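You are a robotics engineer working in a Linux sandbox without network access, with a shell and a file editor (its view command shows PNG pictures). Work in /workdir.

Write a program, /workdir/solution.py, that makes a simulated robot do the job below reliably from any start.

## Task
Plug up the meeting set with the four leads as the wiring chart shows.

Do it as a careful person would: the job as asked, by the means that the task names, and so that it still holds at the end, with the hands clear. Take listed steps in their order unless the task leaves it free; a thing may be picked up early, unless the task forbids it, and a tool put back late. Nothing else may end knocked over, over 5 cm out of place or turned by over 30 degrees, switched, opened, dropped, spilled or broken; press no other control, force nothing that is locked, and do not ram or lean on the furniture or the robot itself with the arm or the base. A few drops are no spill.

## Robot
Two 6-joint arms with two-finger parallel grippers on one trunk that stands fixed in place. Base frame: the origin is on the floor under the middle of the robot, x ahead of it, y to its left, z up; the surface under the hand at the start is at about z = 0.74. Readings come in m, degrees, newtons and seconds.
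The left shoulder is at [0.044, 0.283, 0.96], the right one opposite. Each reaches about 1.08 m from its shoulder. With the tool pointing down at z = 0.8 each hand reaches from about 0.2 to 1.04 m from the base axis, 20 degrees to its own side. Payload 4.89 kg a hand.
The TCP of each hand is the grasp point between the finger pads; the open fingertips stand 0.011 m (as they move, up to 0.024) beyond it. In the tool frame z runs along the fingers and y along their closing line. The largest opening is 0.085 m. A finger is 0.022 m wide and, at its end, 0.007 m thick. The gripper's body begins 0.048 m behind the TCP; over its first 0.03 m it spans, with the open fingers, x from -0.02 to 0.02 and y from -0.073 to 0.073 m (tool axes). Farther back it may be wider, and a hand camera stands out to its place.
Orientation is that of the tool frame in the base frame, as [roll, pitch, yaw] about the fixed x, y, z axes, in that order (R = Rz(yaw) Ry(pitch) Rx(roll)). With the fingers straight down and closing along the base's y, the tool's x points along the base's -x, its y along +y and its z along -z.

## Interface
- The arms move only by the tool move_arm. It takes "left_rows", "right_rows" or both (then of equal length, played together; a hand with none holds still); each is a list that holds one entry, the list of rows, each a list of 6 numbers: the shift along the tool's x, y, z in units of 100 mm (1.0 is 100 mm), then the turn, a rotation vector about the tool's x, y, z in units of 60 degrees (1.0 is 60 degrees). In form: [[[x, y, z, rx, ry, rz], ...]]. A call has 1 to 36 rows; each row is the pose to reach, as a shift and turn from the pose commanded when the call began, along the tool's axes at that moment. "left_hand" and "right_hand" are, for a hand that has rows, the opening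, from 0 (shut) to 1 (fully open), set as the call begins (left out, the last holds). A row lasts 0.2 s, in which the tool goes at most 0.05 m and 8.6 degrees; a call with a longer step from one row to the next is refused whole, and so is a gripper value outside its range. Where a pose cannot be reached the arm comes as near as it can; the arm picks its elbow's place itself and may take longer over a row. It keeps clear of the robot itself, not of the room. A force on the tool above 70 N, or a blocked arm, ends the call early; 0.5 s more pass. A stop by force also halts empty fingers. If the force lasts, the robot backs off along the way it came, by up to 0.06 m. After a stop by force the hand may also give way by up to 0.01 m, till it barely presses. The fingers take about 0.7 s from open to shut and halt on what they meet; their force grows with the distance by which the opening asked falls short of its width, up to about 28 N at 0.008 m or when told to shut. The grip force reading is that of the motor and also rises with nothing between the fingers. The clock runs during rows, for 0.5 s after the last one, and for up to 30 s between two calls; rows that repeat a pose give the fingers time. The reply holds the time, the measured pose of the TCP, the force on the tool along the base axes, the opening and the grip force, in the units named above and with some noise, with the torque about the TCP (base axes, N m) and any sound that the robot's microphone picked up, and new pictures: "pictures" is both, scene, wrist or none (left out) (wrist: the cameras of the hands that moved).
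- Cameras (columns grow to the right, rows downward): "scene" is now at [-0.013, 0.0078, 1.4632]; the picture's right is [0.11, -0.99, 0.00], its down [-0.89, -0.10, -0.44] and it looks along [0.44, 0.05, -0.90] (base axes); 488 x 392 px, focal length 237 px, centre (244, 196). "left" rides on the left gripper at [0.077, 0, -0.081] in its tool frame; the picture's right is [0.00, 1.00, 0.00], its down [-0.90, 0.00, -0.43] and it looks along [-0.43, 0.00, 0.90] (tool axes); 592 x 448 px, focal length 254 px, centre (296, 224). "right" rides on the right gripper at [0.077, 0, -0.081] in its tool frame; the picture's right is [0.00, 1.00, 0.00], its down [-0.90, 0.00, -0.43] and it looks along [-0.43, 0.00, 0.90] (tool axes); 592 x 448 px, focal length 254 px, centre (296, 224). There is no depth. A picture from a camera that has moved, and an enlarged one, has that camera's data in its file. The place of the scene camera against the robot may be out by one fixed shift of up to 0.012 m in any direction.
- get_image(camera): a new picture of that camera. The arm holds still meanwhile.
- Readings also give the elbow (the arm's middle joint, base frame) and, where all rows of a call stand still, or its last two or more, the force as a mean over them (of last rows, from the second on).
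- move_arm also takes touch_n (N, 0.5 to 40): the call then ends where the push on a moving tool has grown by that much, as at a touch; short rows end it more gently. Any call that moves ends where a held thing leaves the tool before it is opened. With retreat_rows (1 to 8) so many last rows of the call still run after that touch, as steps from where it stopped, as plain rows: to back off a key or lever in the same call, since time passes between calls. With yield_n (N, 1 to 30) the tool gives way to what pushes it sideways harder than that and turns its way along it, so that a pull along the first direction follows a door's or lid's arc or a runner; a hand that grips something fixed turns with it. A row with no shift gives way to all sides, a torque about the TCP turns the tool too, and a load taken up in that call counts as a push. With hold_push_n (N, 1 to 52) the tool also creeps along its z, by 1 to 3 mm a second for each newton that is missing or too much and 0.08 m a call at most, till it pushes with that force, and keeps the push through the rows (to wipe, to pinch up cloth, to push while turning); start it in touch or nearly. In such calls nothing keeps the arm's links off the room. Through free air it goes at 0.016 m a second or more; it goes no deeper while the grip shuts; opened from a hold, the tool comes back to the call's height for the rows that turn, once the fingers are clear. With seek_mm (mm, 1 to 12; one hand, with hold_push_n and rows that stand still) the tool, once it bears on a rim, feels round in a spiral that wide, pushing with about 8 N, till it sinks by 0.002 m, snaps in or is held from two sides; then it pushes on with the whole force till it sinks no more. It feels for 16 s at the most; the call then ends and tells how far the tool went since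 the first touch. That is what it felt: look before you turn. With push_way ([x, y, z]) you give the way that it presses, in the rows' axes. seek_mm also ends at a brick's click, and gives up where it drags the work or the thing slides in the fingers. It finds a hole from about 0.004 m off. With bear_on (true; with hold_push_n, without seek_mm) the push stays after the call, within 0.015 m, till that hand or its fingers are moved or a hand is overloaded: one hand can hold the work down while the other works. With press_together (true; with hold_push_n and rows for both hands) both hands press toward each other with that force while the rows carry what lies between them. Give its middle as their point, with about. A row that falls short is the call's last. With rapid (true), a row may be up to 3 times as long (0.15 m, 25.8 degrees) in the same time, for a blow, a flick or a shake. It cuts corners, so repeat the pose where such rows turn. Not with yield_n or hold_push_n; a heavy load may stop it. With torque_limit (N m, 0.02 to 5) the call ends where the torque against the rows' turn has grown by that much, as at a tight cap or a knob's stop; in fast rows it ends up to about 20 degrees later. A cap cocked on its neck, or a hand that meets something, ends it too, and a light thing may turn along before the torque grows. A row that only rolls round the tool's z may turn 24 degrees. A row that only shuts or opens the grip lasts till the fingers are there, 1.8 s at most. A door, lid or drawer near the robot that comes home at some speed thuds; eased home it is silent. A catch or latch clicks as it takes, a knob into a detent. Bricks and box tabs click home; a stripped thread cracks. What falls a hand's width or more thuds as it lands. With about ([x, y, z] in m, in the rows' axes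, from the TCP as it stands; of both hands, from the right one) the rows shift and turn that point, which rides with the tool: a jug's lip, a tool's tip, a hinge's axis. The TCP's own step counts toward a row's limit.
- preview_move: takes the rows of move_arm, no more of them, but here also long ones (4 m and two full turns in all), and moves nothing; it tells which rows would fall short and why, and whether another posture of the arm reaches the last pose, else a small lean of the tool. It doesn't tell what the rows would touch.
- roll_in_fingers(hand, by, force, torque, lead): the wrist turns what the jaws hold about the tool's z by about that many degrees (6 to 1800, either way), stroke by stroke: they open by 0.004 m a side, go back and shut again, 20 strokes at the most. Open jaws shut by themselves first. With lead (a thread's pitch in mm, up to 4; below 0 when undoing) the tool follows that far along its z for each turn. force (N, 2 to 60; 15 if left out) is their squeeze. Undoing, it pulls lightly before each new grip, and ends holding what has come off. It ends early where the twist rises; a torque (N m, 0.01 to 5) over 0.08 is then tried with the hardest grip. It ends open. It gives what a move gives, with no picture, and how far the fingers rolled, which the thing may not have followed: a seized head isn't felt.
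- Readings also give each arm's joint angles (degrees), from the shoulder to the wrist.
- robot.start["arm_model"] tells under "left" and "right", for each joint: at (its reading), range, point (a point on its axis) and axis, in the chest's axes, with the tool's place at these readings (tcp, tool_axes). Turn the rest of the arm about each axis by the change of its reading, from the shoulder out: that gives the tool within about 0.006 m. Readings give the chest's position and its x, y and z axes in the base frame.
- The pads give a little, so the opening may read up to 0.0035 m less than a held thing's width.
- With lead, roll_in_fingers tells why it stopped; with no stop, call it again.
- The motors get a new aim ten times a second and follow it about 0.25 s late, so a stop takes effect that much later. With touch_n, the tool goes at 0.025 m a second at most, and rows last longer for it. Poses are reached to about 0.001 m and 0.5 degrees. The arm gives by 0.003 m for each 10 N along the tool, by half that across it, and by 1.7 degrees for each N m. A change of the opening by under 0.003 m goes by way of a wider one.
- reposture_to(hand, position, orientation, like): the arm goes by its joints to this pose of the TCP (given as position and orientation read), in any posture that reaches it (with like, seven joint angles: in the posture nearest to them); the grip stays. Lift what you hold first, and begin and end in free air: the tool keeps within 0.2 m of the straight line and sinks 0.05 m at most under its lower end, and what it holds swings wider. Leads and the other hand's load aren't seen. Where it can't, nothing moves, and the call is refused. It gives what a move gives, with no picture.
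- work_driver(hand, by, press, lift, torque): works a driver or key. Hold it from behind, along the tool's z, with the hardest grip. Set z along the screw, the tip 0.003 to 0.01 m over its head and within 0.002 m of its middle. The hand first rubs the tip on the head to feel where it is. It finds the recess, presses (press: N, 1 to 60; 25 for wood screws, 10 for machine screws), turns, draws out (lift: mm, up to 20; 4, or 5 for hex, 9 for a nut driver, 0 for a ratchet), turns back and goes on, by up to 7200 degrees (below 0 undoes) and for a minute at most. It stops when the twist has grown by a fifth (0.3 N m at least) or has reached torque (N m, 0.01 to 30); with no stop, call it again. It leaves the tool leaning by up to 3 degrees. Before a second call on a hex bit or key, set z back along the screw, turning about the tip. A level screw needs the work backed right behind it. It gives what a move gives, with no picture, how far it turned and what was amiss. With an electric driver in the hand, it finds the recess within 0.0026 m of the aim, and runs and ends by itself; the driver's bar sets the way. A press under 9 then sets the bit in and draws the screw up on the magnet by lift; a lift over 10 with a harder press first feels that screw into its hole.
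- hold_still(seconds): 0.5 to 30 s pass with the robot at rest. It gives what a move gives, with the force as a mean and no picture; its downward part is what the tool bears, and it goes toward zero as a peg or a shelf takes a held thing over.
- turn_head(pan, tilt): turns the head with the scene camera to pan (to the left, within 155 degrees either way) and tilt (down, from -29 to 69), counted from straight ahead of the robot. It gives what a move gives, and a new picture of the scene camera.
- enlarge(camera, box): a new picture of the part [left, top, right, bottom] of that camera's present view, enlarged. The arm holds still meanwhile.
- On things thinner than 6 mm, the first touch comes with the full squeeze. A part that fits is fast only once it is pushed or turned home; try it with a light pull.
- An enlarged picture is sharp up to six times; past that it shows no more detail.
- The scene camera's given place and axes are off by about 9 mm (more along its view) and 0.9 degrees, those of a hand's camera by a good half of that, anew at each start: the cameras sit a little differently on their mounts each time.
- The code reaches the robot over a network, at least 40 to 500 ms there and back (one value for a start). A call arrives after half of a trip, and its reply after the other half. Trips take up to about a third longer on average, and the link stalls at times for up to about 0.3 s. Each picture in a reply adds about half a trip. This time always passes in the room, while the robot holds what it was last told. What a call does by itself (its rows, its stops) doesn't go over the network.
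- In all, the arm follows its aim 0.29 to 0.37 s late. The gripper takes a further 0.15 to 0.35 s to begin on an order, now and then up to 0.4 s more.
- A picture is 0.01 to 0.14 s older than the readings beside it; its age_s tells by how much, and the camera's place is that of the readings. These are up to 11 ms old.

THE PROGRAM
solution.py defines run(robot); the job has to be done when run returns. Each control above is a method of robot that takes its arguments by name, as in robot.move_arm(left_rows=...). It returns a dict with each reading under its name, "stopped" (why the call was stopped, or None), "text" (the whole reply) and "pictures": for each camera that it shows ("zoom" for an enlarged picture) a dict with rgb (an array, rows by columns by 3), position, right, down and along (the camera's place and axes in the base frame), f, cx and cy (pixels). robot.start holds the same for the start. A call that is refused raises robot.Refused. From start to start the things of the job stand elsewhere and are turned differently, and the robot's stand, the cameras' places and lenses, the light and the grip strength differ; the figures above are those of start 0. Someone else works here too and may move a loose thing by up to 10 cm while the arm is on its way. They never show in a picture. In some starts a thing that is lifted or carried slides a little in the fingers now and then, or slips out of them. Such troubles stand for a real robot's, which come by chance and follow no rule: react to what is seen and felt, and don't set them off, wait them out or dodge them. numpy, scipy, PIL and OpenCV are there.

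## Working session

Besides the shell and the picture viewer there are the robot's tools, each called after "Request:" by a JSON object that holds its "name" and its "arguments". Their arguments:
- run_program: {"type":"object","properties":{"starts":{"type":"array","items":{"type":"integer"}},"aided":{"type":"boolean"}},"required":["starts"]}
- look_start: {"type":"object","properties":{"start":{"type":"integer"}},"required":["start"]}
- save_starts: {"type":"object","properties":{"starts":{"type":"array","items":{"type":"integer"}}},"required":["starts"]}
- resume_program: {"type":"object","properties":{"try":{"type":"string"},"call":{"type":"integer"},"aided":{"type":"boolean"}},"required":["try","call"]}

Start 0 reads:
t: 0.0
left_position: [0.5106, 0.2315, 1.0773]
left_orientation: [180.0, 0.0, 180.0]
left_ft_force: [1.1, 0.0, -0.5]
left_ft_torque: [0.0, 0.0, 0.0]
left_gripper_width: 0.0852
left_finger_force: 0.0
left_joint angles: [6.8, -2.3, 0.0, 101.9, 99.6, 90.0, 6.8]
left_elbow: [0.0438, 0.4132, 1.3861]
right_position: [0.6163, -0.1723, 1.0547]
right_orientation: [180.0, 0.0, 180.0]
right_ft_force: [-0.3, 0.1, 0.4]
right_ft_torque: [0.0, 0.0, 0.01]
right_gripper_width: 0.085
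right_finger_force: 0.0
right_joint angles: [11.3, 14.9, 0.0, 86.0, 100.9, 90.0, 11.3]
right_elbow: [0.1649, -0.3923, 1.3709]
chest position: [-0.0002, -0.0001, 0.96]
chest axes: [[1.0, 0.0, 0.0], [0.0, 1.0, 0.0], [0.0, 0.0, 1.0]]
head pan, tilt: [6.1, 63.6]
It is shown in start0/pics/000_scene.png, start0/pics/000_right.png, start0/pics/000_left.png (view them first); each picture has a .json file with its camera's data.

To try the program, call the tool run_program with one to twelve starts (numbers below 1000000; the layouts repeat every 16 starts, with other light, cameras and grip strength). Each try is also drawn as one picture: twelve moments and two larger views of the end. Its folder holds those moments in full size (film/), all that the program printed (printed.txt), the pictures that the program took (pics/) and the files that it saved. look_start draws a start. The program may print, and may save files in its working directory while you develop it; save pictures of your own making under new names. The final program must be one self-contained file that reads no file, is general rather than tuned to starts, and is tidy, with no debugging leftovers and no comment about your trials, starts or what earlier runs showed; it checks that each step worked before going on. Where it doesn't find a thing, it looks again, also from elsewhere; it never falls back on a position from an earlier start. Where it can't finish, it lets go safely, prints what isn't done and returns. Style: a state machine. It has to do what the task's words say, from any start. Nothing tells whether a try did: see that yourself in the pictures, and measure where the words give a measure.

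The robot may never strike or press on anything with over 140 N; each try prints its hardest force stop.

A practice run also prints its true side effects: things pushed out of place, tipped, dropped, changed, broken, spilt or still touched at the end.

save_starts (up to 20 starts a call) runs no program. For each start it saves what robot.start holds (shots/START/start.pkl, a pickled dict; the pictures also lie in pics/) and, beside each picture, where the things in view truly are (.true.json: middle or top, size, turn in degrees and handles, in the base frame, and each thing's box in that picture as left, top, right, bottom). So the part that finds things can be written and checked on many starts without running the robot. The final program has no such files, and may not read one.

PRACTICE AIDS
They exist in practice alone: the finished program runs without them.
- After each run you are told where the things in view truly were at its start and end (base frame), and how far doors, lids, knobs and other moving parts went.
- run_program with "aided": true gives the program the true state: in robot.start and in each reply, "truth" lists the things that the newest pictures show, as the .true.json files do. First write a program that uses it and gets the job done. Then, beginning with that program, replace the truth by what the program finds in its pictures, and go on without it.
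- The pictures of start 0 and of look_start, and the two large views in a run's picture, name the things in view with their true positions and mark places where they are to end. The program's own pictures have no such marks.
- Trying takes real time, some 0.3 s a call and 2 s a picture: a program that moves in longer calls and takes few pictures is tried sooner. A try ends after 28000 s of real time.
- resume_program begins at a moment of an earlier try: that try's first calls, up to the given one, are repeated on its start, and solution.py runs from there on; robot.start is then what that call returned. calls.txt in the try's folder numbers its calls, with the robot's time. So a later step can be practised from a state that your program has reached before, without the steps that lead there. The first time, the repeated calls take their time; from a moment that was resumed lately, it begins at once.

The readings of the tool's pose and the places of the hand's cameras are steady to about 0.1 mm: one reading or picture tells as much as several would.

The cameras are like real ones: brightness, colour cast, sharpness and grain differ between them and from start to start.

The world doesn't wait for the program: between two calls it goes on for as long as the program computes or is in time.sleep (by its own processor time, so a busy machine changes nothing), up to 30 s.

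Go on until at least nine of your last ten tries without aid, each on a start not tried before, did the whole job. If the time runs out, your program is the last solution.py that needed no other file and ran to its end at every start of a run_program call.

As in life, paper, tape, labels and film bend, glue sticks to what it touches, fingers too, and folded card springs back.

```bash
cd /workdir; ls -laR . | head -50; cat start0/pics/*.json; nproc; free -g; python3 -c "import cv2, scipy, numpy; print(cv2.__version__, scipy.__version__, numpy.__version__)"
```

```text
.:
total 16
drwxr-xr-x  4 agent agent 4096 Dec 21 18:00 .
drwxr-xr-x 22 root  root  4096 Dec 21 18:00 ..
drwxr-xr-x  2 agent agent 4096 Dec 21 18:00 pics
drwxr-xr-x  3 agent agent 4096 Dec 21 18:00 start0

./pics:
total 8
drwxr-xr-x 2 agent agent 4096 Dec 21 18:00 .
drwxr-xr-x 4 agent agent 4096 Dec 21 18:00 ..

./start0:
total 12
drwxr-xr-x 3 agent agent 4096 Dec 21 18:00 .
drwxr-xr-x 4 agent agent 4096 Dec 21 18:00 ..
drwxr-xr-x 2 agent agent 4096 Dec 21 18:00 pics

./start0/pics:
total 960
drwxr-xr-x 2 agent agent   4096 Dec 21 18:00 .
drwxr-xr-x 3 agent agent   4096 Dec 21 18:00 ..
-rw-r--r-- 1 agent agent    196 Jan  1  1970 000_left.json
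-rw-r--r-- 1 agent agent 326451 Jan  1  1970 000_left.png
-rw-r--r-- 1 agent agent    197 Jan  1  1970 000_right.json
-rw-r--r-- 1 agent agent 341600 Jan  1  1970 000_right.png
-rw-r--r-- 1 agent agent    197 Jan  1  1970 000_scene.json
-rw-r--r-- 1 agent agent 287994 Jan  1  1970 000_scene.png
{"position": [0.4339, 0.2315, 1.1588], "right": [-0.0007, 1.0, -0.001], "down": [0.9027, 0.0011, 0.4303], "along": [0.4303, -0.0005, -0.9027], "f": 253.6, "cx": 296.0, "cy": 224.0, "age_s": 0.045}{"position": [0.5388, -0.1725, 1.1363], "right": [-0.0009, 1.0, -0.0014], "down": [0.9027, 0.0014, 0.4301], "along": [0.4301, -0.0009, -0.9027], "f": 253.6, "cx": 296.0, "cy": 224.0, "age_s": 0.05}{"position": [-0.013, 0.0078, 1.4632], "right": [0.1061, -0.9944, 0.0], "down": [-0.8908, -0.095, -0.4443], "along": [0.4418, 0.0471, -0.8959], "f": 237.2, "cx": 244.0, "cy": 196.0, "age_s": 0.043}2
               total        used        free      shared  buff/cache   available
Mem:               3           0           3           0           0           3
Swap:              0           0           0
4.12.0 1.16.1 2.3.5
```

View /workdir/start0/pics/000_scene.png

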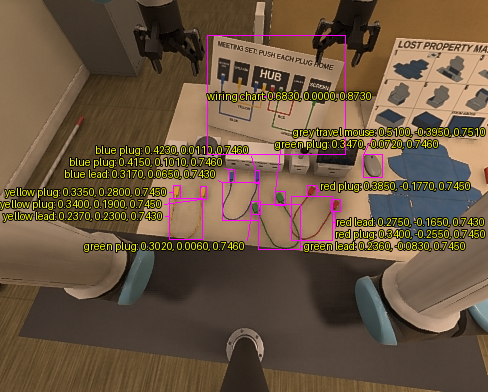

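View /workdir/start0/pics/000_right.png

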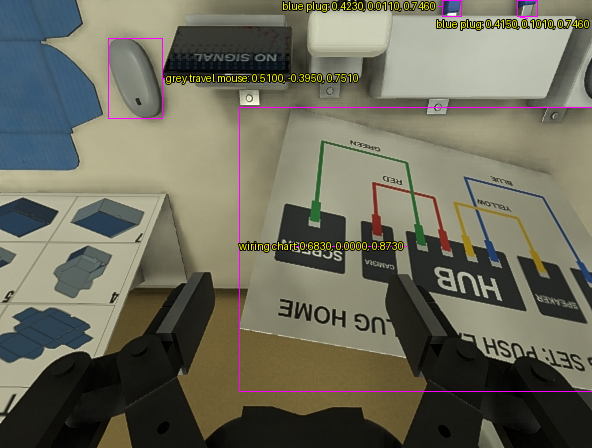

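View /workdir/start0/pics/000_left.png

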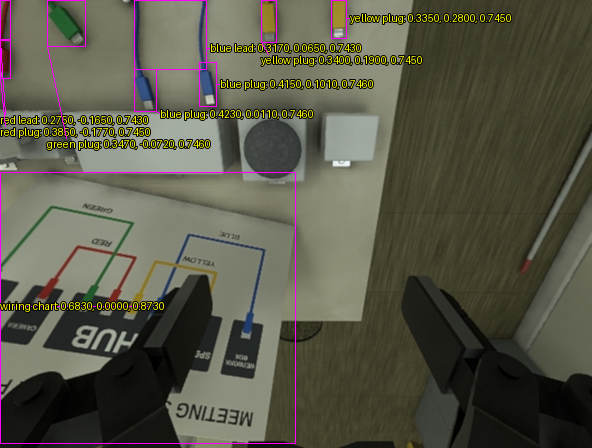

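Request:
{"name": "save_starts", "arguments": {"starts": [0,1,2,3,4,5,6,7,8,9,10,11,12,13,14,15]}}

```text
shots/0: start.pkl, pics/000_scene.true.json, pics/000_right.true.json, pics/000_left.true.json
shots/1: start.pkl, pics/000_scene.true.json, pics/000_right.true.json, pics/000_left.true.json
shots/2: start.pkl, pics/000_scene.true.json, pics/000_right.true.json, pics/000_left.true.json
shots/3: start.pkl, pics/000_scene.true.json, pics/000_right.true.json, pics/000_left.true.json
shots/4: start.pkl, pics/000_scene.true.json, pics/000_right.true.json, pics/000_left.true.json
shots/5: start.pkl, pics/000_scene.true.json, pics/000_right.true.json, pics/000_left.true.json
shots/6: start.pkl, pics/000_scene.true.json, pics/000_right.true.json, pics/000_left.true.json
shots/7: start.pkl, pics/000_scene.true.json, pics/000_right.true.json, pics/000_left.true.json
shots/8: start.pkl, pics/000_scene.true.json, pics/000_right.true.json, pics/000_left.true.json
shots/9: start.pkl, pics/000_scene.true.json, pics/000_right.true.json, pics/000_left.true.json
shots/10: start.pkl, pics/000_scene.true.json, pics/000_right.true.json, pics/000_left.true.json
shots/11: start.pkl, pics/000_scene.true.json, pics/000_right.true.json, pics/000_left.true.json
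shots/12: start.pkl, pics/000_scene.true.json, pics/000_right.true.json, pics/000_left.true.json
shots/13: start.pkl, pics/000_scene.true.json, pics/000_right.true.json, pics/000_left.true.json
shots/14: start.pkl, pics/000_scene.true.json, pics/000_right.true.json, pics/000_left.true.json
shots/15: start.pkl, pics/000_scene.true.json, pics/000_right.true.json, pics/000_left.true.json
```

Request:
{"name": "look_start", "arguments": {"start": 1}}

```text
t: 0.0
left_position: [0.4742, 0.0021, 1.1066]
left_orientation: [-180.0, 0.0, -179.9]
left_ft_force: [-0.1, 0.3, -0.5]
left_ft_torque: [0.0, 0.03, -0.01]
left_gripper_width: 0.085
left_finger_force: 0.1
left_joint angles: [32.1, 11.1, 0.0, 83.1, 94.2, 90.0, 32.1]
left_elbow: [0.1267, 0.3712, 1.3798]
right_position: [0.4561, -0.4819, 1.0158]
right_orientation: [-180.0, 0.0, -180.0]
right_ft_force: [0.2, 0.8, -0.5]
right_ft_torque: [-0.01, -0.01, 0.0]
right_gripper_width: 0.0851
right_finger_force: 0.2
right_joint angles: [-28.5, -13.2, 0.0, 120.4, 107.2, 90.0, -28.5]
right_elbow: [-0.0215, -0.3677, 1.3766]
chest position: [0.0001, 0.0, 0.96]
chest axes: [[1.0, 0.0004, 0.0], [-0.0004, 1.0, 0.0], [0.0, 0.0, 1.0]]
head pan, tilt: [-14.7, 59.6]
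pictures: runs/002_start1/pics/000_scene.png, runs/002_start1/pics/000_right.png, runs/002_start1/pics/000_left.png
```

```bash
cd /workdir; ls shots/0 shots/0/pics; cat shots/0/pics/000_scene.true.json; echo; python3 -c "
import pickle
s=pickle.load(open('shots/0/start.pkl','rb'))
for k,v in s.items():
    if k=='pictures':
        for c,p in v.items(): print(c,{a:(b.shape if a=='rgb' else b) for a,b in p.items()})
    else: print(k,repr(v))
"
mkdir -p dev; cat > dev/mont.py <<'E'
import sys,cv2,numpy as np
def mont(files,cols,scale=1,out='/workdir/dev/m.png',label=True):
    ims=[]
    for f in files:
        im=cv2.imread(f) if isinstance(f,str) else f
        im=cv2.resize(im,None,fx=scale,fy=scale,interpolation=cv2.INTER_CUBIC if scale>1 else cv2.INTER_AREA)
        if label and isinstance(f,str): cv2.putText(im,'/'.join(f.split('/')[-3:]).replace('pics/','')[-40:],(3,14),0,0.45,(0,255,255),1)
        ims.append(im)
    h=max(i.shape[0] for i in ims);w=max(i.shape[1] for i in ims)
    rows=(len(ims)+cols-1)//cols
    M=np.zeros((rows*h,cols*w,3),np.uint8)
    for k,i in enumerate(ims):
        M[k//cols*h:k//cols*h+i.shape[0],k%cols*w:k%cols*w+i.shape[1]]=i
    cv2.imwrite(out,M)
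if __name__=='__main__':
    mont(sys.argv[3:],int(sys.argv[1]),float(sys.argv[2]))
E
python3 dev/mont.py 4 1 $(for i in $(seq 0 15); do echo shots/$i/pics/000_scene.png; done)
```

```text
shots/0:
pics
start.pkl

shots/0/pics:
000_left.json
000_left.png
000_left.true.json
000_right.json
000_right.png
000_right.true.json
000_scene.json
000_scene.png
000_scene.true.json
{"time_s": 0.0, "things": [{"name": "blue lead", "centre": [0.317, 0.065, 0.743], "corners": [[0.262, 0.059, 0.742], [0.399, 0.009, 0.746], [0.391, 0.099, 0.746], [0.267, 0.107, 0.742]], "top_z": 0.746, "box": [222, 182, 258, 220]}, {"name": "blue plug", "centre": [0.415, 0.101, 0.746], "size": [0.015, 0.013, 0.053], "yaw": -85.0, "tilt": 90, "foot_top_z": [0.74, 0.753], "box": [229, 169, 234, 182]}, {"name": "blue plug", "centre": [0.423, 0.011, 0.746], "size": [0.015, 0.013, 0.053], "yaw": -85.0, "tilt": 90, "foot_top_z": [0.74, 0.753], "box": [255, 170, 259, 183]}, {"name": "yellow lead", "centre": [0.237, 0.23, 0.743], "corners": [[0.188, 0.263, 0.742], [0.187, 0.2, 0.742], [0.318, 0.189, 0.745], [0.312, 0.278, 0.745]], "top_z": 0.745, "box": [169, 198, 202, 239]}, {"name": "yellow plug", "centre": [0.335, 0.28, 0.745], "size": [0.017, 0.011, 0.049], "yaw": -87.0, "tilt": 90, "foot_top_z": [0.74, 0.751], "box": [173, 185, 180, 198]}, {"name": "yellow plug", "centre": [0.34, 0.19, 0.745], "size": [0.017, 0.011, 0.049], "yaw": -87.0, "tilt": 90, "foot_top_z": [0.74, 0.751], "box": [200, 186, 206, 199]}, {"name": "red lead", "centre": [0.275, -0.165, 0.743], "corners": [[0.216, -0.157, 0.742], [0.321, -0.243, 0.745], [0.366, -0.166, 0.745], [0.243, -0.114, 0.742]], "top_z": 0.745, "box": [291, 196, 332, 240]}, {"name": "red plug", "centre": [0.385, -0.177, 0.745], "size": [0.017, 0.011, 0.049], "yaw": -120.0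, "tilt": 90, "foot_top_z": [0.74, 0.751], "box": [307, 185, 316, 196]}, {"name": "red plug", "centre": [0.34, -0.255, 0.745], "size": [0.017, 0.011, 0.049], "yaw": -120.0, "tilt": 90, "foot_top_z": [0.74, 0.751], "box": [331, 199, 340, 211]}, {"name": "green lead", "centre": [0.236, -0.083, 0.745], "corners": [[0.182, -0.071, 0.742], [0.209, -0.136, 0.746], [0.327, -0.083, 0.747], [0.282, -0.006, 0.746]], "top_z": 0.747, "box": [258, 204, 300, 249]}, {"name": "green plug", "centre": [0.302, 0.006, 0.746], "size": [0.021, 0.012, 0.049], "yaw": -60.0, "tilt": 90, "foot_top_z": [0.74, 0.752], "box": [251, 201, 260, 214]}, {"name": "green plug", "centre": [0.347, -0.072, 0.746], "size": [0.021, 0.012, 0.049], "yaw": -61.0, "tilt": 89, "foot_top_z": [0.74, 0.753], "box": [275, 191, 285, 205]}, {"name": "wiring chart", "centre": [0.683, 0.0, 0.873], "size": [0.42, 0.193, 0.265], "yaw": -103.0, "tilt": 0, "foot_top_z": [0.74, 1.005], "box": [207, 35, 345, 154]}, {"name": "grey travel mouse", "centre": [0.51, -0.395, 0.751], "size": [0.054, 0.094, 0.022], "yaw": -82.0, "tilt": 0, "foot_top_z": [0.74, 0.762], "box": [363, 154, 382, 177]}]}
stopped None
text 't: 0.0\nleft_position: [0.5106, 0.2315, 1.0773]\nleft_orientation: [180.0, 0.0, 180.0]\nleft_ft_force: [1.1, 0.0, -0.5]\nleft_ft_torque: [0.0, 0.0, 0.0]\nleft_gripper_width: 0.0852\nleft_finger_force: 0.0\nleft_joint angles: [6.8, -2.3, 0.0, 101.9, 99.6, 90.0, 6.8]\nleft_elbow: [0.0438, 0.4132, 1.3861]\nright_position: [0.6163, -0.1723, 1.0547]\nright_orientation: [180.0, 0.0, 180.0]\nright_ft_force: [-0.3, 0.1, 0.4]\nright_ft_torque: [0.0, 0.0, 0.01]\nright_gripper_width: 0.085\nright_finger_force: 0.0\nright_joint angles: [11.3, 14.9, 0.0, 86.0, 100.9, 90.0, 11.3]\nright_elbow: [0.1649, -0.3923, 1.3709]\nchest position: [-0.0002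, -0.0001, 0.96]\nchest axes: [[1.0, 0.0, 0.0], [0.0, 1.0, 0.0], [0.0, 0.0, 1.0]]\nhead pan, tilt: [6.1, 63.6]'
t 0.0
left_position [0.5106, 0.2315, 1.0773]
left_orientation [180.0, 0.0, 180.0]
left_ft_force [1.1, 0.0, -0.5]
left_ft_torque [0.0, 0.0, 0.0]
left_gripper_width 0.0852
left_finger_force 0.0
left_joint angles [6.8, -2.3, 0.0, 101.9, 99.6, 90.0, 6.8]
left_elbow [0.0438, 0.4132, 1.3861]
right_position [0.6163, -0.1723, 1.0547]
right_orientation [180.0, 0.0, 180.0]
right_ft_force [-0.3, 0.1, 0.4]
right_ft_torque [0.0, 0.0, 0.01]
right_gripper_width 0.085
right_finger_force 0.0
right_joint angles [11.3, 14.9, 0.0, 86.0, 100.9, 90.0, 11.3]
right_elbow [0.1649, -0.3923, 1.3709]
chest position [-0.0002, -0.0001, 0.96]
chest axes [[1.0, 0.0, 0.0], [0.0, 1.0, 0.0], [0.0, 0.0, 1.0]]
head pan, tilt [6.1, 63.6]
scene {'position': array([-0.013 ,  0.0078,  1.4632]), 'right': array([ 0.1061, -0.9944,  0.    ]), 'down': array([-0.8908, -0.095 , -0.4443]), 'along': array([ 0.4418,  0.0471, -0.8959]), 'f': 237.2, 'cx': 244.0, 'cy': 196.0, 'age_s': 0.043, 'rgb': (392, 488, 3)}
right {'position': array([ 0.5388, -0.1725,  1.1363]), 'right': array([-9.0e-04,  1.0e+00, -1.4e-03]), 'down': array([0.9027, 0.0014, 0.4301]), 'along': array([ 4.301e-01, -9.000e-04, -9.027e-01]), 'f': 253.6, 'cx': 296.0, 'cy': 224.0, 'age_s': 0.05, 'rgb': (448, 592, 3)}
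left {'position': array([0.4339, 0.2315, 1.1588]), 'right': array([-7.e-04,  1.e+00, -1.e-03]), 'down': array([0.9027, 0.0011, 0.4303]), 'along': array([ 4.303e-01, -5.000e-04, -9.027e-01]), 'f': 253.6, 'cx': 296.0, 'cy': 224.0, 'age_s': 0.045, 'rgb': (448, 592, 3)}
arm_model {'left': {'at': [6.78, -2.27, 0.0, 101.87, 99.6, 89.99, 6.78], 'range': [[-170.0, 170.0], [-95.0, 112.0], [0.0, 0.0], [2.0, 164.0], [-66.0, 273.0], [-170.0, 170.0], [-175.0, 175.0]], 'point': [[0.06, 0.42, 0.0], [0.0437, 0.283, 0.0], [0.0437, 0.283, 0.0], [0.0424, 0.415, 0.4247], [0.4263, 0.3694, 0.3593], [0.4113, 0.2433, 0.3593], [0.5106, 0.2315, 0.2593]], 'axis': [[0.0, 0.0, -1.0], [0.1181, 0.993, 0.0], [0.0, 0.0, 0.0], [0.1181, 0.993, 0.0], [-0.1181, -0.993, 0.0], [0.993, -0.1181, 0.0], [0.0, 0.0001, 1.0]], 'slides': [False, False, False, False, False, False, False], 'tcp': [0.5106, 0.2314, 0.1173], 'tool_axes': [[-1.0, 0.0001, 0.0], [0.0001, 1.0, -0.0001], [0.0, -0.0001, -1.0]]}, 'right': {'at': [11.29, 14.89, 0.0, 85.98, 100.87, 90.0, 11.29], 'range': [[-170.0, 170.0], [-95.0, 112.0], [0.0, 0.0], [2.0, 164.0], [-66.0, 273.0], [-170.0, 170.0], [-175.0, 175.0]], 'point': [[0.06, -0.42, 0.0], [0.033, -0.2847, 0.0], [0.033, -0.2847, 0.0], [0.1658, -0.3918, 0.4107], [0.5433, -0.3164, 0.3368], [0.5184, -0.1919, 0.3368], [0.6165, -0.1723, 0.2368]], 'axis': [[0.0, 0.0, 1.0], [-0.1958, 0.9807, 0.0], [0.0, 0.0, 0.0], [-0.1958, 0.9807, 0.0], [0.1958, -0.9807, 0.0], [-0.9807, -0.1958, 0.0001], [-0.0001, 0.0, -1.0]], 'slides': [False, False, False, False, False, False, False], 'tcp': [0.6165, -0.1723, 0.0947], 'tool_axes': [[-1.0, 0.0, 0.0001], [0.0, 1.0, 0.0], [-0.0001, 0.0, -1.0]]}}
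```

View /workdir/dev/m.png

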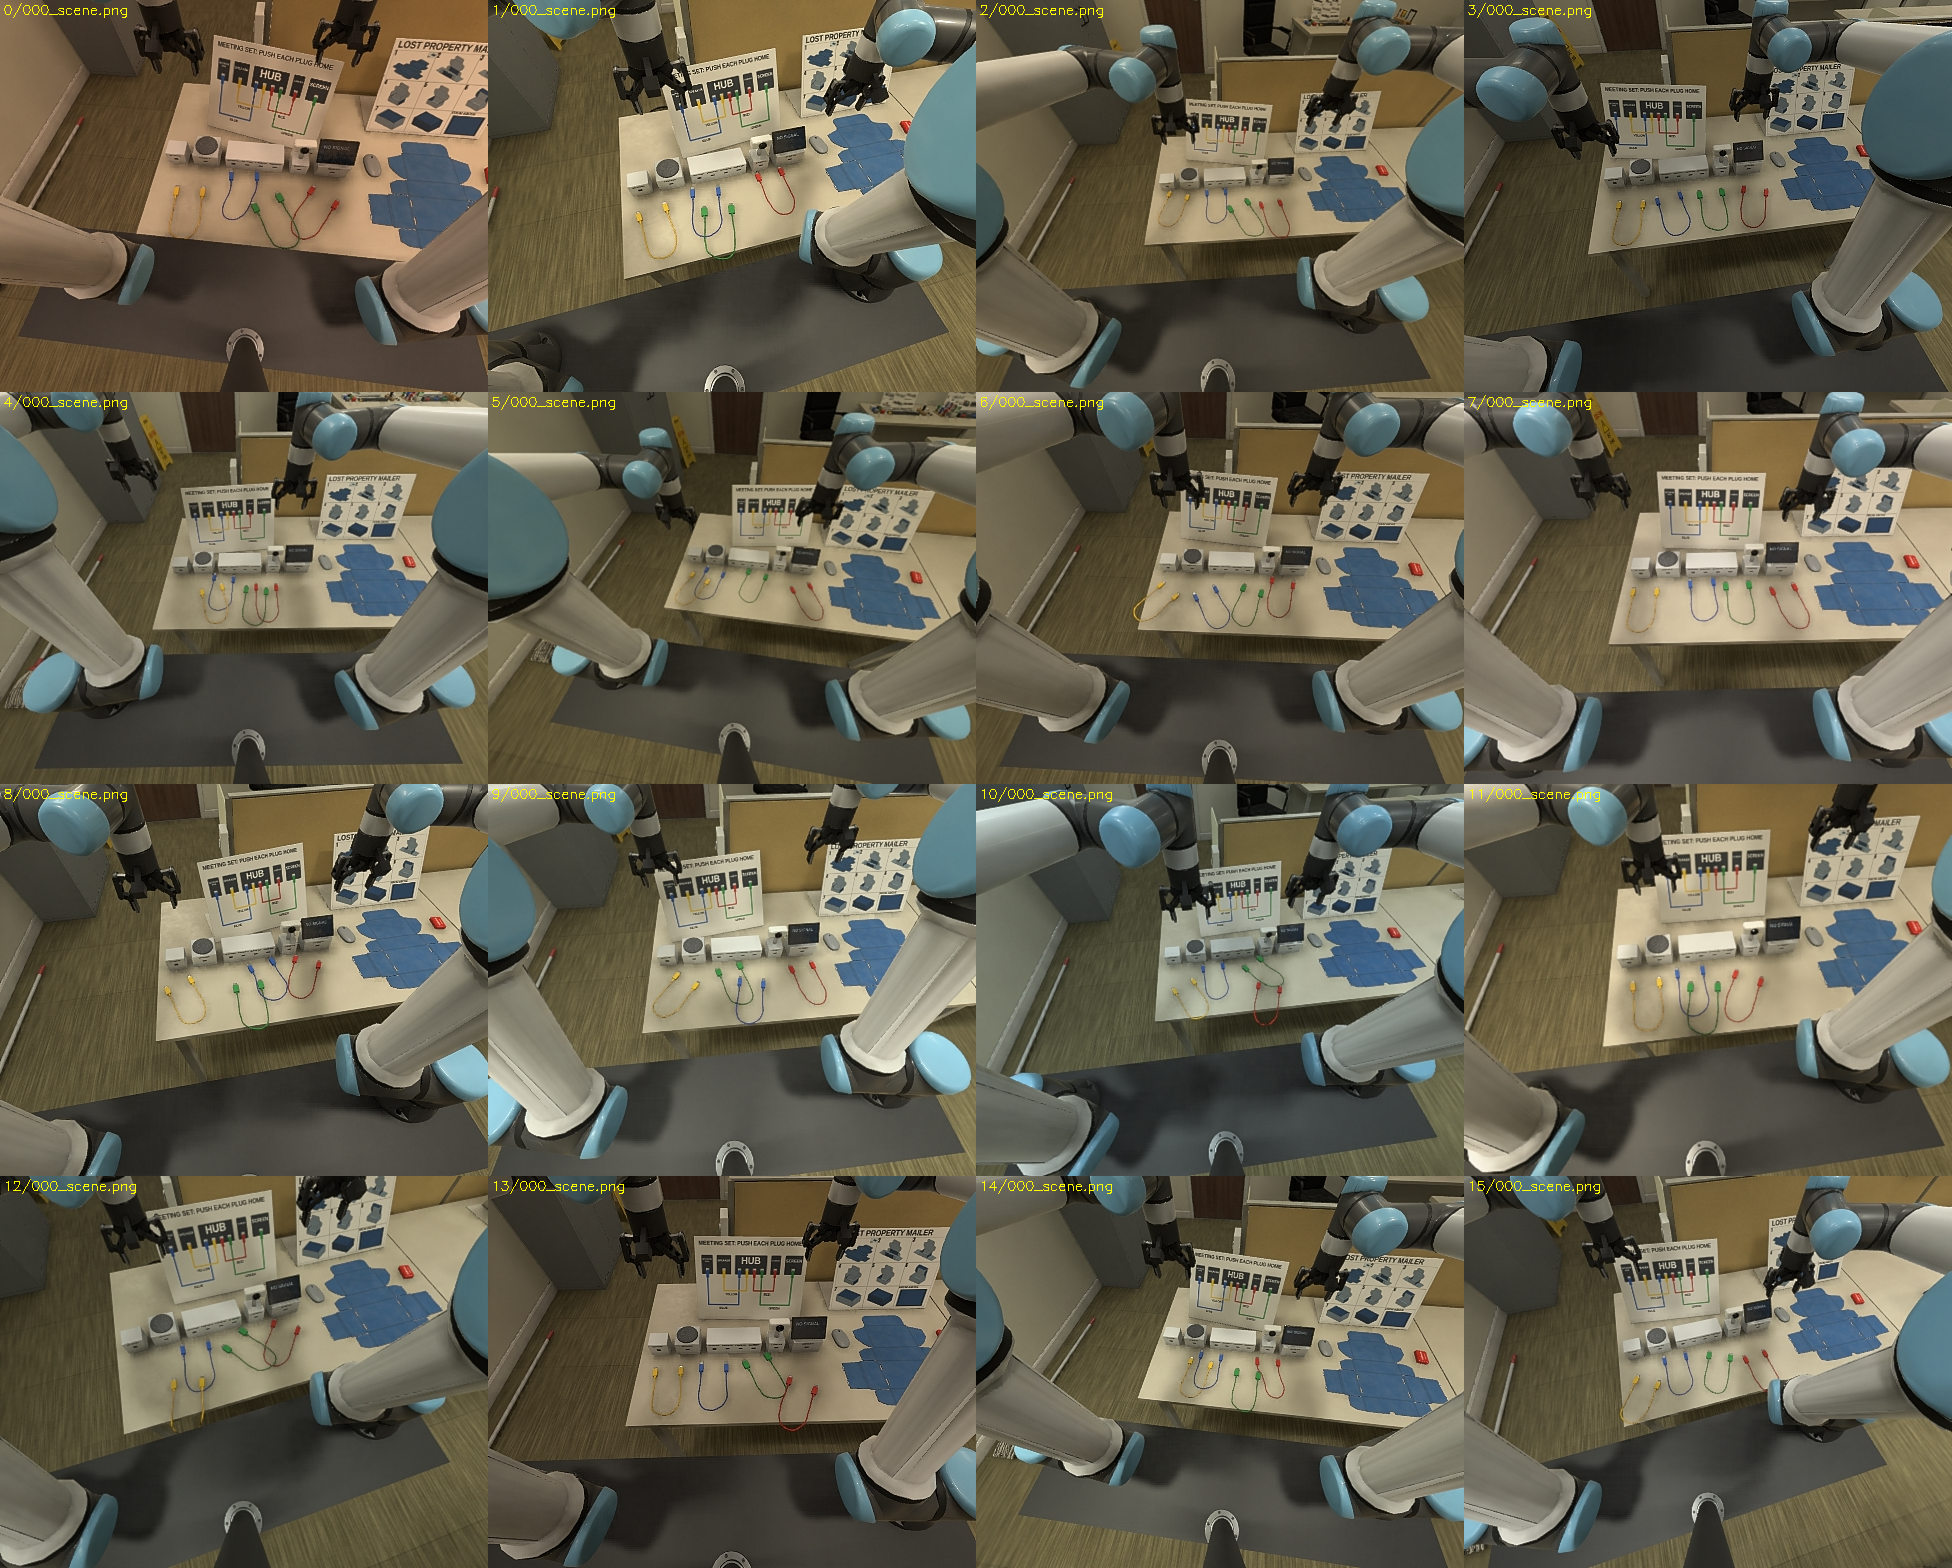

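```bash
cd /workdir; python3 - <<'E'
import json,pickle
for i in range(16):
    s=pickle.load(open(f'shots/{i}/start.pkl','rb'))
    t=json.load(open(f'shots/{i}/pics/000_scene.true.json'))
    print('---',i,s['left_position'],s['right_position'],s['head pan, tilt'],s['chest position'], 'f',s['pictures']['scene']['f'],s['pictures']['left']['f'],s['pictures']['right']['f'])
    for th in t['things']:
        if 'plug' in th['name'] or 'chart' in th['name'] or 'mouse' in th['name']:
            print('  ',th['name'],th['centre'],th.get('size'),th.get('yaw'),th.get('tilt'),th.get('foot_top_z'))
        elif 'lead' not in th['name']: print('  ',th['name'])
E
```

```text
--- 0 [0.5106, 0.2315, 1.0773] [0.6163, -0.1723, 1.0547] [6.1, 63.6] [-0.0002, -0.0001, 0.96] f 237.2 253.6 253.6
   blue plug [0.415, 0.101, 0.746] [0.015, 0.013, 0.053] -85.0 90 [0.74, 0.753]
   blue plug [0.423, 0.011, 0.746] [0.015, 0.013, 0.053] -85.0 90 [0.74, 0.753]
   yellow plug [0.335, 0.28, 0.745] [0.017, 0.011, 0.049] -87.0 90 [0.74, 0.751]
   yellow plug [0.34, 0.19, 0.745] [0.017, 0.011, 0.049] -87.0 90 [0.74, 0.751]
   red plug [0.385, -0.177, 0.745] [0.017, 0.011, 0.049] -120.0 90 [0.74, 0.751]
   red plug [0.34, -0.255, 0.745] [0.017, 0.011, 0.049] -120.0 90 [0.74, 0.751]
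   green plug [0.302, 0.006, 0.746] [0.021, 0.012, 0.049] -60.0 90 [0.74, 0.752]
   green plug [0.347, -0.072, 0.746] [0.021, 0.012, 0.049] -61.0 89 [0.74, 0.753]
   wiring chart [0.683, 0.0, 0.873] [0.42, 0.193, 0.265] -103.0 0 [0.74, 1.005]
   grey travel mouse [0.51, -0.395, 0.751] [0.054, 0.094, 0.022] -82.0 0 [0.74, 0.762]
--- 1 [0.4742, 0.0021, 1.1066] [0.4561, -0.4819, 1.0158] [-14.7, 59.6] [0.0001, 0.0, 0.96] f 240.8 253.6 253.6
   blue plug [0.46, -0.019, 0.746] [0.015, 0.013, 0.053] -99.0 90 [0.74, 0.753]
   blue plug [0.446, -0.108, 0.746] [0.015, 0.013, 0.053] -99.0 90 [0.74, 0.753]
   yellow plug [0.411, 0.167, 0.745] [0.017, 0.011, 0.049] -81.0 90 [0.74, 0.751]
   yellow plug [0.426, 0.078, 0.745] [0.017, 0.011, 0.049] -81.0 90 [0.74, 0.751]
   red plug [0.467, -0.263, 0.745] [0.017, 0.011, 0.049] -88.0 90 [0.74, 0.751]
   red plug [0.47, -0.353, 0.745] [0.017, 0.011, 0.049] -88.0 90 [0.74, 0.751]
   green plug [0.377, -0.044, 0.746] [0.021, 0.012, 0.049] -99.0 88 [0.74, 0.753]
   green plug [0.363, -0.134, 0.746] [0.021, 0.012, 0.049] -99.0 90 [0.74, 0.752]
   blue mailer left inner wall
   grey travel mouse [0.56, -0.545, 0.751] [0.054, 0.094, 0.022] -82.0 0 [0.74, 0.762]
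   blue mailer left wall top
   blue mailer left back ear
--- 2 [0.5527, 0.0933, 1.0663] [0.5718, -0.4015, 1.1015] [-3.2, 54.2] [0.0, 0.0, 0.9598] f 194.9 253.6 253.6
   blue plug [0.568, 0.014, 0.746] [0.015, 0.013, 0.053] -89.0 90 [0.74, 0.753]
   blue plug [0.57, -0.076, 0.746] [0.015, 0.013, 0.053] -89.0 90 [0.74, 0.753]
   yellow plug [0.571, 0.194, 0.745] [0.017, 0.011, 0.049] -106.0 90 [0.74, 0.751]
   yellow plug [0.546, 0.107, 0.745] [0.017, 0.011, 0.049] -106.0 90 [0.74, 0.751]
   red plug [0.48, -0.233, 0.745] [0.017, 0.011, 0.049] -84.0 90 [0.74, 0.751]
   red plug [0.488, -0.322, 0.745] [0.017, 0.011, 0.049] -84.0 90 [0.74, 0.751]
   green plug [0.468, -0.09, 0.746] [0.021, 0.012, 0.049] -68.0 90 [0.74, 0.752]
   green plug [0.502, -0.174, 0.746] [0.021, 0.012, 0.049] -68.0 90 [0.74, 0.752]
   grey travel mouse [0.66, -0.495, 0.751] [0.054, 0.094, 0.022] -82.0 0 [0.74, 0.762]
   blue mailer left inner wall
   blue mailer left wall top
   blue mailer left back ear
--- 3 [0.5193, 0.211, 1.0416] [0.6319, -0.2562, 1.0369] [-8.9, 53.2] [0.0001, -0.0001, 0.9602] f 236.2 253.6 253.6
   blue plug [0.554, 0.089, 0.746] [0.015, 0.013, 0.053] -79.0 90 [0.74, 0.753]
   blue plug [0.572, 0.001, 0.746] [0.015, 0.013, 0.053] -79.0 90 [0.74, 0.753]
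   yellow plug [0.555, 0.235, 0.745] [0.017, 0.011, 0.049] -96.0 90 [0.74, 0.751]
   yellow plug [0.546, 0.145, 0.745] [0.017, 0.011, 0.049] -96.0 90 [0.74, 0.751]
   red plug [0.564, -0.253, 0.745] [0.017, 0.011, 0.049] -109.0 90 [0.74, 0.751]
   red plug [0.535, -0.338, 0.745] [0.017, 0.011, 0.049] -109.0 90 [0.74, 0.751]
   green plug [0.561, -0.074, 0.746] [0.021, 0.012, 0.049] -90.0 90 [0.74, 0.752]
   green plug [0.562, -0.164, 0.746] [0.021, 0.012, 0.049] -90.0 90 [0.74, 0.752]
   grey travel mouse [0.71, -0.445, 0.751] [0.054, 0.094, 0.022] -82.0 0 [0.74, 0.762]
   blue mailer left inner wall
   blue mailer left wall top
   blue mailer left back ear
--- 4 [0.6694, 0.372, 1.089] [0.617, -0.163, 1.0488] [-0.5, 57.2] [0.0002, -0.0001, 0.96] f 187.4 253.6 253.6
   blue plug [0.524, 0.145, 0.746] [0.015, 0.013, 0.053] -97.0 90 [0.74, 0.753]
   blue plug [0.51, 0.056, 0.746] [0.015, 0.013, 0.053] -94.0 90 [0.74, 0.753]
   yellow plug [0.442, 0.193, 0.745] [0.017, 0.011, 0.049] -78.0 90 [0.74, 0.751]
   yellow plug [0.47, 0.105, 0.746] [0.017, 0.011, 0.049] -75.0 90 [0.74, 0.751]
   red plug [0.467, -0.048, 0.745] [0.017, 0.011, 0.049] -92.0 90 [0.74, 0.751]
   red plug [0.464, -0.138, 0.745] [0.017, 0.011, 0.049] -91.0 90 [0.74, 0.751]
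   green plug [0.454, -0.002, 0.746] [0.021, 0.012, 0.049] -97.0 90 [0.74, 0.752]
   green plug [0.442, -0.092, 0.746] [0.021, 0.012, 0.049] -97.0 90 [0.74, 0.752]
   wiring chart [0.786, 0.067, 0.873] [0.42, 0.193, 0.265] -85.0 0 [0.74, 1.005]
   grey travel mouse [0.61, -0.395, 0.751] [0.054, 0.094, 0.022] -82.0 0 [0.74, 0.762]
   blue mailer left inner wall
   blue mailer left wall top
--- 5 [0.5491, 0.3023, 1.0066] [0.5922, -0.194, 1.0426] [7.9, 56.2] [-0.0002, 0.0, 0.9602] f 183.8 253.6 253.6
   blue plug [0.559, 0.228, 0.746] [0.015, 0.013, 0.053] -103.0 90 [0.74, 0.753]
   blue plug [0.539, 0.141, 0.746] [0.015, 0.013, 0.053] -103.0 90 [0.74, 0.753]
   yellow plug [0.517, 0.293, 0.745] [0.017, 0.011, 0.049] -111.0 90 [0.74, 0.751]
   yellow plug [0.484, 0.209, 0.746] [0.017, 0.011, 0.049] -111.0 89 [0.74, 0.752]
   red plug [0.495, -0.201, 0.745] [0.017, 0.011, 0.049] -67.0 90 [0.74, 0.751]
   red plug [0.53, -0.284, 0.745] [0.017, 0.011, 0.049] -67.0 90 [0.74, 0.751]
   green plug [0.575, 0.017, 0.746] [0.021, 0.012, 0.049] -105.0 90 [0.74, 0.752]
   green plug [0.552, -0.07, 0.746] [0.021, 0.012, 0.049] -105.0 90 [0.74, 0.752]
   grey travel mouse [0.66, -0.395, 0.751] [0.054, 0.094, 0.022] -82.0 0 [0.74, 0.762]
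   wiring chart [0.871, -0.071, 0.873] [0.42, 0.193, 0.265] -82.0 0 [0.74, 1.005]
   blue mailer left inner wall
   blue mailer left wall top
--- 6 [0.5422, 0.1422, 1.0923] [0.6017, -0.2549, 1.0676] [1.7, 57.0] [-0.0002, 0.0001, 0.9601] f 203.9 253.6 253.6
   blue plug [0.42, 0.118, 0.746] [0.015, 0.013, 0.053] -62.0 90 [0.74, 0.753]
   blue plug [0.463, 0.039, 0.746] [0.015, 0.013, 0.053] -63.0 90 [0.74, 0.753]
   yellow plug [0.473, 0.275, 0.745] [0.017, 0.011, 0.049] -128.0 90 [0.74, 0.751]
   yellow plug [0.419, 0.203, 0.745] [0.017, 0.011, 0.049] -127.0 90 [0.74, 0.751]
   red plug [0.519, -0.204, 0.745] [0.017, 0.011, 0.049] -105.0 90 [0.74, 0.751]
   red plug [0.496, -0.291, 0.745] [0.017, 0.011, 0.049] -105.0 90 [0.74, 0.751]
   green plug [0.473, -0.078, 0.746] [0.021, 0.012, 0.049] -111.0 90 [0.74, 0.752]
   green plug [0.449, -0.151, 0.746] [0.021, 0.012, 0.049] -108.0 90 [0.74, 0.752]
   grey travel mouse [0.61, -0.445, 0.751] [0.054, 0.094, 0.022] -82.0 0 [0.74, 0.762]
   wiring chart [0.831, 0.009, 0.873] [0.42, 0.193, 0.265] -97.0 0 [0.74, 1.005]
   blue mailer left inner wall
   blue mailer left wall top
--- 7 [0.6133, 0.2766, 1.0638] [0.5997, -0.2918, 1.0244] [-1.2, 53.6] [-0.0001, 0.0001, 0.9599] f 236.0 253.6 253.6
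   blue plug [0.563, 0.06, 0.746] [0.015, 0.013, 0.053] -85.0 90 [0.74, 0.753]
   blue plug [0.57, -0.03, 0.746] [0.015, 0.013, 0.053] -85.0 90 [0.74, 0.753]
   yellow plug [0.528, 0.275, 0.745] [0.017, 0.011, 0.049] -90.0 90 [0.74, 0.751]
   yellow plug [0.528, 0.185, 0.745] [0.017, 0.011, 0.049] -90.0 90 [0.74, 0.751]
   red plug [0.52, -0.254, 0.745] [0.017, 0.011, 0.049] -78.0 90 [0.74, 0.751]
   red plug [0.538, -0.342, 0.745] [0.017, 0.011, 0.049] -78.0 90 [0.74, 0.751]
   green plug [0.547, -0.078, 0.746] [0.021, 0.012, 0.049] -87.0 90 [0.74, 0.752]
   green plug [0.552, -0.168, 0.746] [0.021, 0.012, 0.049] -87.0 90 [0.74, 0.752]
   grey travel mouse [0.66, -0.445, 0.751] [0.054, 0.094, 0.022] -82.0 0 [0.74, 0.762]
   blue mailer left inner wall
   blue mailer left wall top
   blue mailer left back ear
--- 8 [0.5444, 0.1334, 1.076] [0.5577, -0.4161, 1.0562] [-9.5, 55.0] [0.0001, -0.0001, 0.9599] f 246.7 253.6 253.6
   blue plug [0.551, -0.121, 0.746] [0.015, 0.013, 0.053] -76.0 90 [0.74, 0.753]
   blue plug [0.573, -0.208, 0.746] [0.015, 0.013, 0.053] -76.0 90 [0.74, 0.753]
   yellow plug [0.505, 0.187, 0.745] [0.017, 0.011, 0.049] -69.0 90 [0.74, 0.751]
   yellow plug [0.537, 0.103, 0.745] [0.017, 0.011, 0.049] -69.0 90 [0.74, 0.751]
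   red plug [0.567, -0.298, 0.745] [0.017, 0.011, 0.049] -119.0 90 [0.74, 0.751]
   red plug [0.524, -0.377, 0.745] [0.017, 0.011, 0.049] -119.0 90 [0.74, 0.751]
   green plug [0.472, -0.053, 0.746] [0.021, 0.012, 0.049] -90.0 90 [0.74, 0.752]
   green plug [0.472, -0.143, 0.746] [0.021, 0.012, 0.049] -90.0 90 [0.74, 0.752]
   blue mailer left inner wall
   grey travel mouse [0.66, -0.545, 0.751] [0.054, 0.094, 0.022] -82.0 0 [0.74, 0.762]
   blue mailer left wall top
   blue mailer left outer wall
--- 9 [0.6584, 0.1625, 1.0361] [0.6811, -0.3654, 1.0734] [-6.1, 57.3] [0.0002, -0.0, 0.9603] f 220.3 253.6 253.6
   blue plug [0.443, -0.075, 0.747] [0.015, 0.013, 0.053] -101.0 88 [0.74, 0.754]
   blue plug [0.424, -0.163, 0.746] [0.015, 0.013, 0.053] -102.0 90 [0.74, 0.753]
   yellow plug [0.492, 0.168, 0.745] [0.017, 0.011, 0.049] -125.0 90 [0.74, 0.751]
   yellow plug [0.439, 0.095, 0.745] [0.017, 0.011, 0.049] -125.0 90 [0.74, 0.751]
   red plug [0.481, -0.288, 0.745] [0.017, 0.011, 0.049] -82.0 90 [0.74, 0.751]
   red plug [0.494, -0.378, 0.745] [0.017, 0.011, 0.049] -82.0 90 [0.74, 0.751]
   green plug [0.493, 0.002, 0.746] [0.021, 0.012, 0.049] -74.0 90 [0.74, 0.752]
   green plug [0.518, -0.084, 0.746] [0.021, 0.012, 0.049] -74.0 90 [0.74, 0.752]
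   wiring chart [0.799, 0.002, 0.873] [0.42, 0.193, 0.265] -81.0 0 [0.74, 1.005]
   grey travel mouse [0.61, -0.495, 0.751] [0.054, 0.094, 0.022] -82.0 0 [0.74, 0.762]
   blue mailer left lid wing
   blue mailer left back ear
--- 10 [0.4734, 0.0286, 1.1005] [0.5288, -0.3385, 1.07] [-6.3, 56.1] [0.0, 0.0, 0.9599] f 202.6 253.6 253.6
   blue plug [0.553, 0.019, 0.746] [0.015, 0.013, 0.053] -86.0 90 [0.74, 0.753]
   blue plug [0.559, -0.07, 0.746] [0.015, 0.013, 0.053] -86.0 90 [0.74, 0.753]
   yellow plug [0.449, 0.146, 0.745] [0.017, 0.011, 0.049] -64.0 90 [0.74, 0.751]
   yellow plug [0.488, 0.065, 0.745] [0.017, 0.011, 0.049] -64.0 90 [0.74, 0.751]
   red plug [0.433, -0.209, 0.745] [0.017, 0.011, 0.049] -111.0 90 [0.74, 0.751]
   red plug [0.401, -0.293, 0.745] [0.017, 0.011, 0.049] -111.0 90 [0.74, 0.751]
   green plug [0.529, -0.173, 0.746] [0.021, 0.012, 0.049] -59.0 90 [0.74, 0.752]
   green plug [0.575, -0.25, 0.746] [0.021, 0.012, 0.049] -59.0 90 [0.74, 0.752]
   blue mailer left inner wall
   grey travel mouse [0.66, -0.545, 0.751] [0.054, 0.094, 0.022] -82.0 0 [0.74, 0.762]
   blue mailer left wall top
   blue mailer left outer wall
--- 11 [0.557, 0.0622, 1.0219] [0.5901, -0.4146, 1.0932] [-7.3, 59.8] [0.0, 0.0001, 0.96] f 243.5 253.6 253.6
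   blue plug [0.451, 0.038, 0.746] [0.015, 0.013, 0.053] -87.0 90 [0.74, 0.753]
   blue plug [0.456, -0.051, 0.746] [0.015, 0.013, 0.053] -88.0 90 [0.74, 0.753]
   yellow plug [0.416, 0.191, 0.745] [0.017, 0.011, 0.049] -86.0 90 [0.74, 0.751]
   yellow plug [0.423, 0.101, 0.745] [0.017, 0.011, 0.049] -86.0 90 [0.74, 0.751]
   red plug [0.425, -0.163, 0.745] [0.017, 0.011, 0.049] -117.0 90 [0.74, 0.751]
   red plug [0.385, -0.244, 0.745] [0.017, 0.011, 0.049] -116.0 90 [0.74, 0.751]
   green plug [0.392, -0.003, 0.746] [0.021, 0.012, 0.049] -99.0 89 [0.74, 0.752]
   green plug [0.381, -0.095, 0.746] [0.021, 0.012, 0.049] -97.0 90 [0.74, 0.752]
   wiring chart [0.789, -0.123, 0.873] [0.42, 0.193, 0.265] -91.0 0 [0.74, 1.005]
   grey travel mouse [0.56, -0.495, 0.751] [0.054, 0.094, 0.022] -82.0 0 [0.74, 0.762]
   blue mailer left lid wing
   blue mailer left back ear
--- 12 [0.5913, 0.0662, 1.0219] [0.489, -0.3815, 1.1027] [-17.3, 64.2] [-0.0002, 0.0, 0.96] f 239.9 253.6 253.6
   blue plug [0.457, 0.052, 0.746] [0.015, 0.013, 0.053] -95.0 90 [0.74, 0.753]
   blue plug [0.448, -0.038, 0.746] [0.015, 0.013, 0.053] -95.0 90 [0.74, 0.753]
   yellow plug [0.337, 0.105, 0.745] [0.017, 0.011, 0.049] -103.0 90 [0.74, 0.751]
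   yellow plug [0.316, 0.016, 0.746] [0.017, 0.011, 0.049] -102.0 88 [0.74, 0.752]
   red plug [0.47, -0.288, 0.745] [0.017, 0.011, 0.049] -125.0 90 [0.74, 0.751]
   red plug [0.415, -0.36, 0.745] [0.017, 0.011, 0.049] -127.0 90 [0.74, 0.751]
   green plug [0.415, -0.097, 0.746] [0.021, 0.012, 0.049] -56.0 90 [0.74, 0.752]
   green plug [0.469, -0.171, 0.746] [0.021, 0.012, 0.049] -57.0 90 [0.74, 0.752]
   wiring chart [0.764, -0.168, 0.873] [0.42, 0.193, 0.265] -90.0 0 [0.74, 1.005]
   grey travel mouse [0.56, -0.495, 0.751] [0.054, 0.094, 0.022] -82.0 0 [0.74, 0.762]
   blue mailer left inner wall
   blue mailer left wall top
--- 13 [0.538, 0.1578, 1.0941] [0.6818, -0.2971, 1.0437] [-1.3, 57.9] [-0.0001, -0.0002, 0.9601] f 235.8 253.6 253.6
   blue plug [0.485, 0.095, 0.746] [0.015, 0.013, 0.053] -91.0 90 [0.74, 0.753]
   blue plug [0.483, 0.005, 0.746] [0.015, 0.013, 0.053] -91.0 90 [0.74, 0.753]
   yellow plug [0.467, 0.258, 0.745] [0.017, 0.011, 0.049] -87.0 90 [0.74, 0.751]
   yellow plug [0.472, 0.168, 0.745] [0.017, 0.011, 0.049] -87.0 90 [0.74, 0.751]
   red plug [0.421, -0.213, 0.746] [0.017, 0.011, 0.049] -113.0 87 [0.74, 0.753]
   red plug [0.382, -0.293, 0.745] [0.017, 0.011, 0.049] -115.0 90 [0.74, 0.751]
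   green plug [0.494, -0.067, 0.746] [0.021, 0.012, 0.049] -68.0 90 [0.74, 0.752]
   green plug [0.529, -0.15, 0.746] [0.021, 0.012, 0.049] -69.0 90 [0.74, 0.752]
   wiring chart [0.82, -0.095, 0.873] [0.42, 0.193, 0.265] -92.0 0 [0.74, 1.005]
   grey travel mouse [0.61, -0.445, 0.751] [0.054, 0.094, 0.022] -82.0 0 [0.74, 0.762]
   blue mailer left lid wing
   blue mailer left back ear
--- 14 [0.5542, 0.2266, 1.091] [0.5837, -0.2261, 1.0289] [8.1, 58.2] [0.0, -0.0, 0.9601] f 198.3 253.6 253.6
   blue plug [0.508, 0.159, 0.746] [0.015, 0.013, 0.053] -94.0 90 [0.74, 0.753]
   blue plug [0.503, 0.07, 0.746] [0.015, 0.013, 0.053] -93.0 90 [0.74, 0.753]
   yellow plug [0.468, 0.199, 0.745] [0.017, 0.011, 0.049] -97.0 90 [0.74, 0.751]
   yellow plug [0.456, 0.11, 0.745] [0.017, 0.011, 0.049] -99.0 90 [0.74, 0.751]
   red plug [0.5, -0.09, 0.745] [0.017, 0.011, 0.049] -89.0 90 [0.74, 0.751]
   red plug [0.502, -0.18, 0.745] [0.017, 0.011, 0.049] -89.0 90 [0.74, 0.751]
   green plug [0.433, -0.005, 0.746] [0.021, 0.012, 0.049] -94.0 90 [0.74, 0.752]
   green plug [0.427, -0.094, 0.746] [0.021, 0.012, 0.049] -94.0 90 [0.74, 0.752]
   grey travel mouse [0.61, -0.395, 0.751] [0.054, 0.094, 0.022] -82.0 0 [0.74, 0.762]
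   blue mailer left inner wall
   blue mailer left wall top
   blue mailer left back ear
--- 15 [0.602, 0.087, 1.0595] [0.4479, -0.4006, 1.0011] [-15.6, 62.1] [-0.0002, 0.0001, 0.9599] f 198.0 253.6 253.6
   blue plug [0.453, 0.038, 0.746] [0.015, 0.013, 0.053] -90.0 90 [0.74, 0.753]
   blue plug [0.452, -0.052, 0.746] [0.015, 0.013, 0.053] -90.0 90 [0.74, 0.753]
   yellow plug [0.395, 0.162, 0.745] [0.017, 0.011, 0.049] -121.0 90 [0.74, 0.751]
   yellow plug [0.349, 0.084, 0.745] [0.017, 0.011, 0.049] -121.0 90 [0.74, 0.751]
   red plug [0.368, -0.29, 0.745] [0.017, 0.011, 0.049] -86.0 90 [0.74, 0.751]
   red plug [0.375, -0.38, 0.745] [0.017, 0.011, 0.049] -86.0 90 [0.74, 0.751]
   green plug [0.429, -0.147, 0.746] [0.021, 0.012, 0.049] -114.0 90 [0.74, 0.752]
   green plug [0.393, -0.23, 0.746] [0.021, 0.012, 0.049] -114.0 90 [0.74, 0.752]
   blue mailer left inner wall
   grey travel mouse [0.56, -0.545, 0.751] [0.054, 0.094, 0.022] -82.0 0 [0.74, 0.762]
   wiring chart [0.765, -0.064, 0.873] [0.42, 0.193, 0.265] -97.0 0 [0.74, 1.005]
   blue mailer left wall top
```

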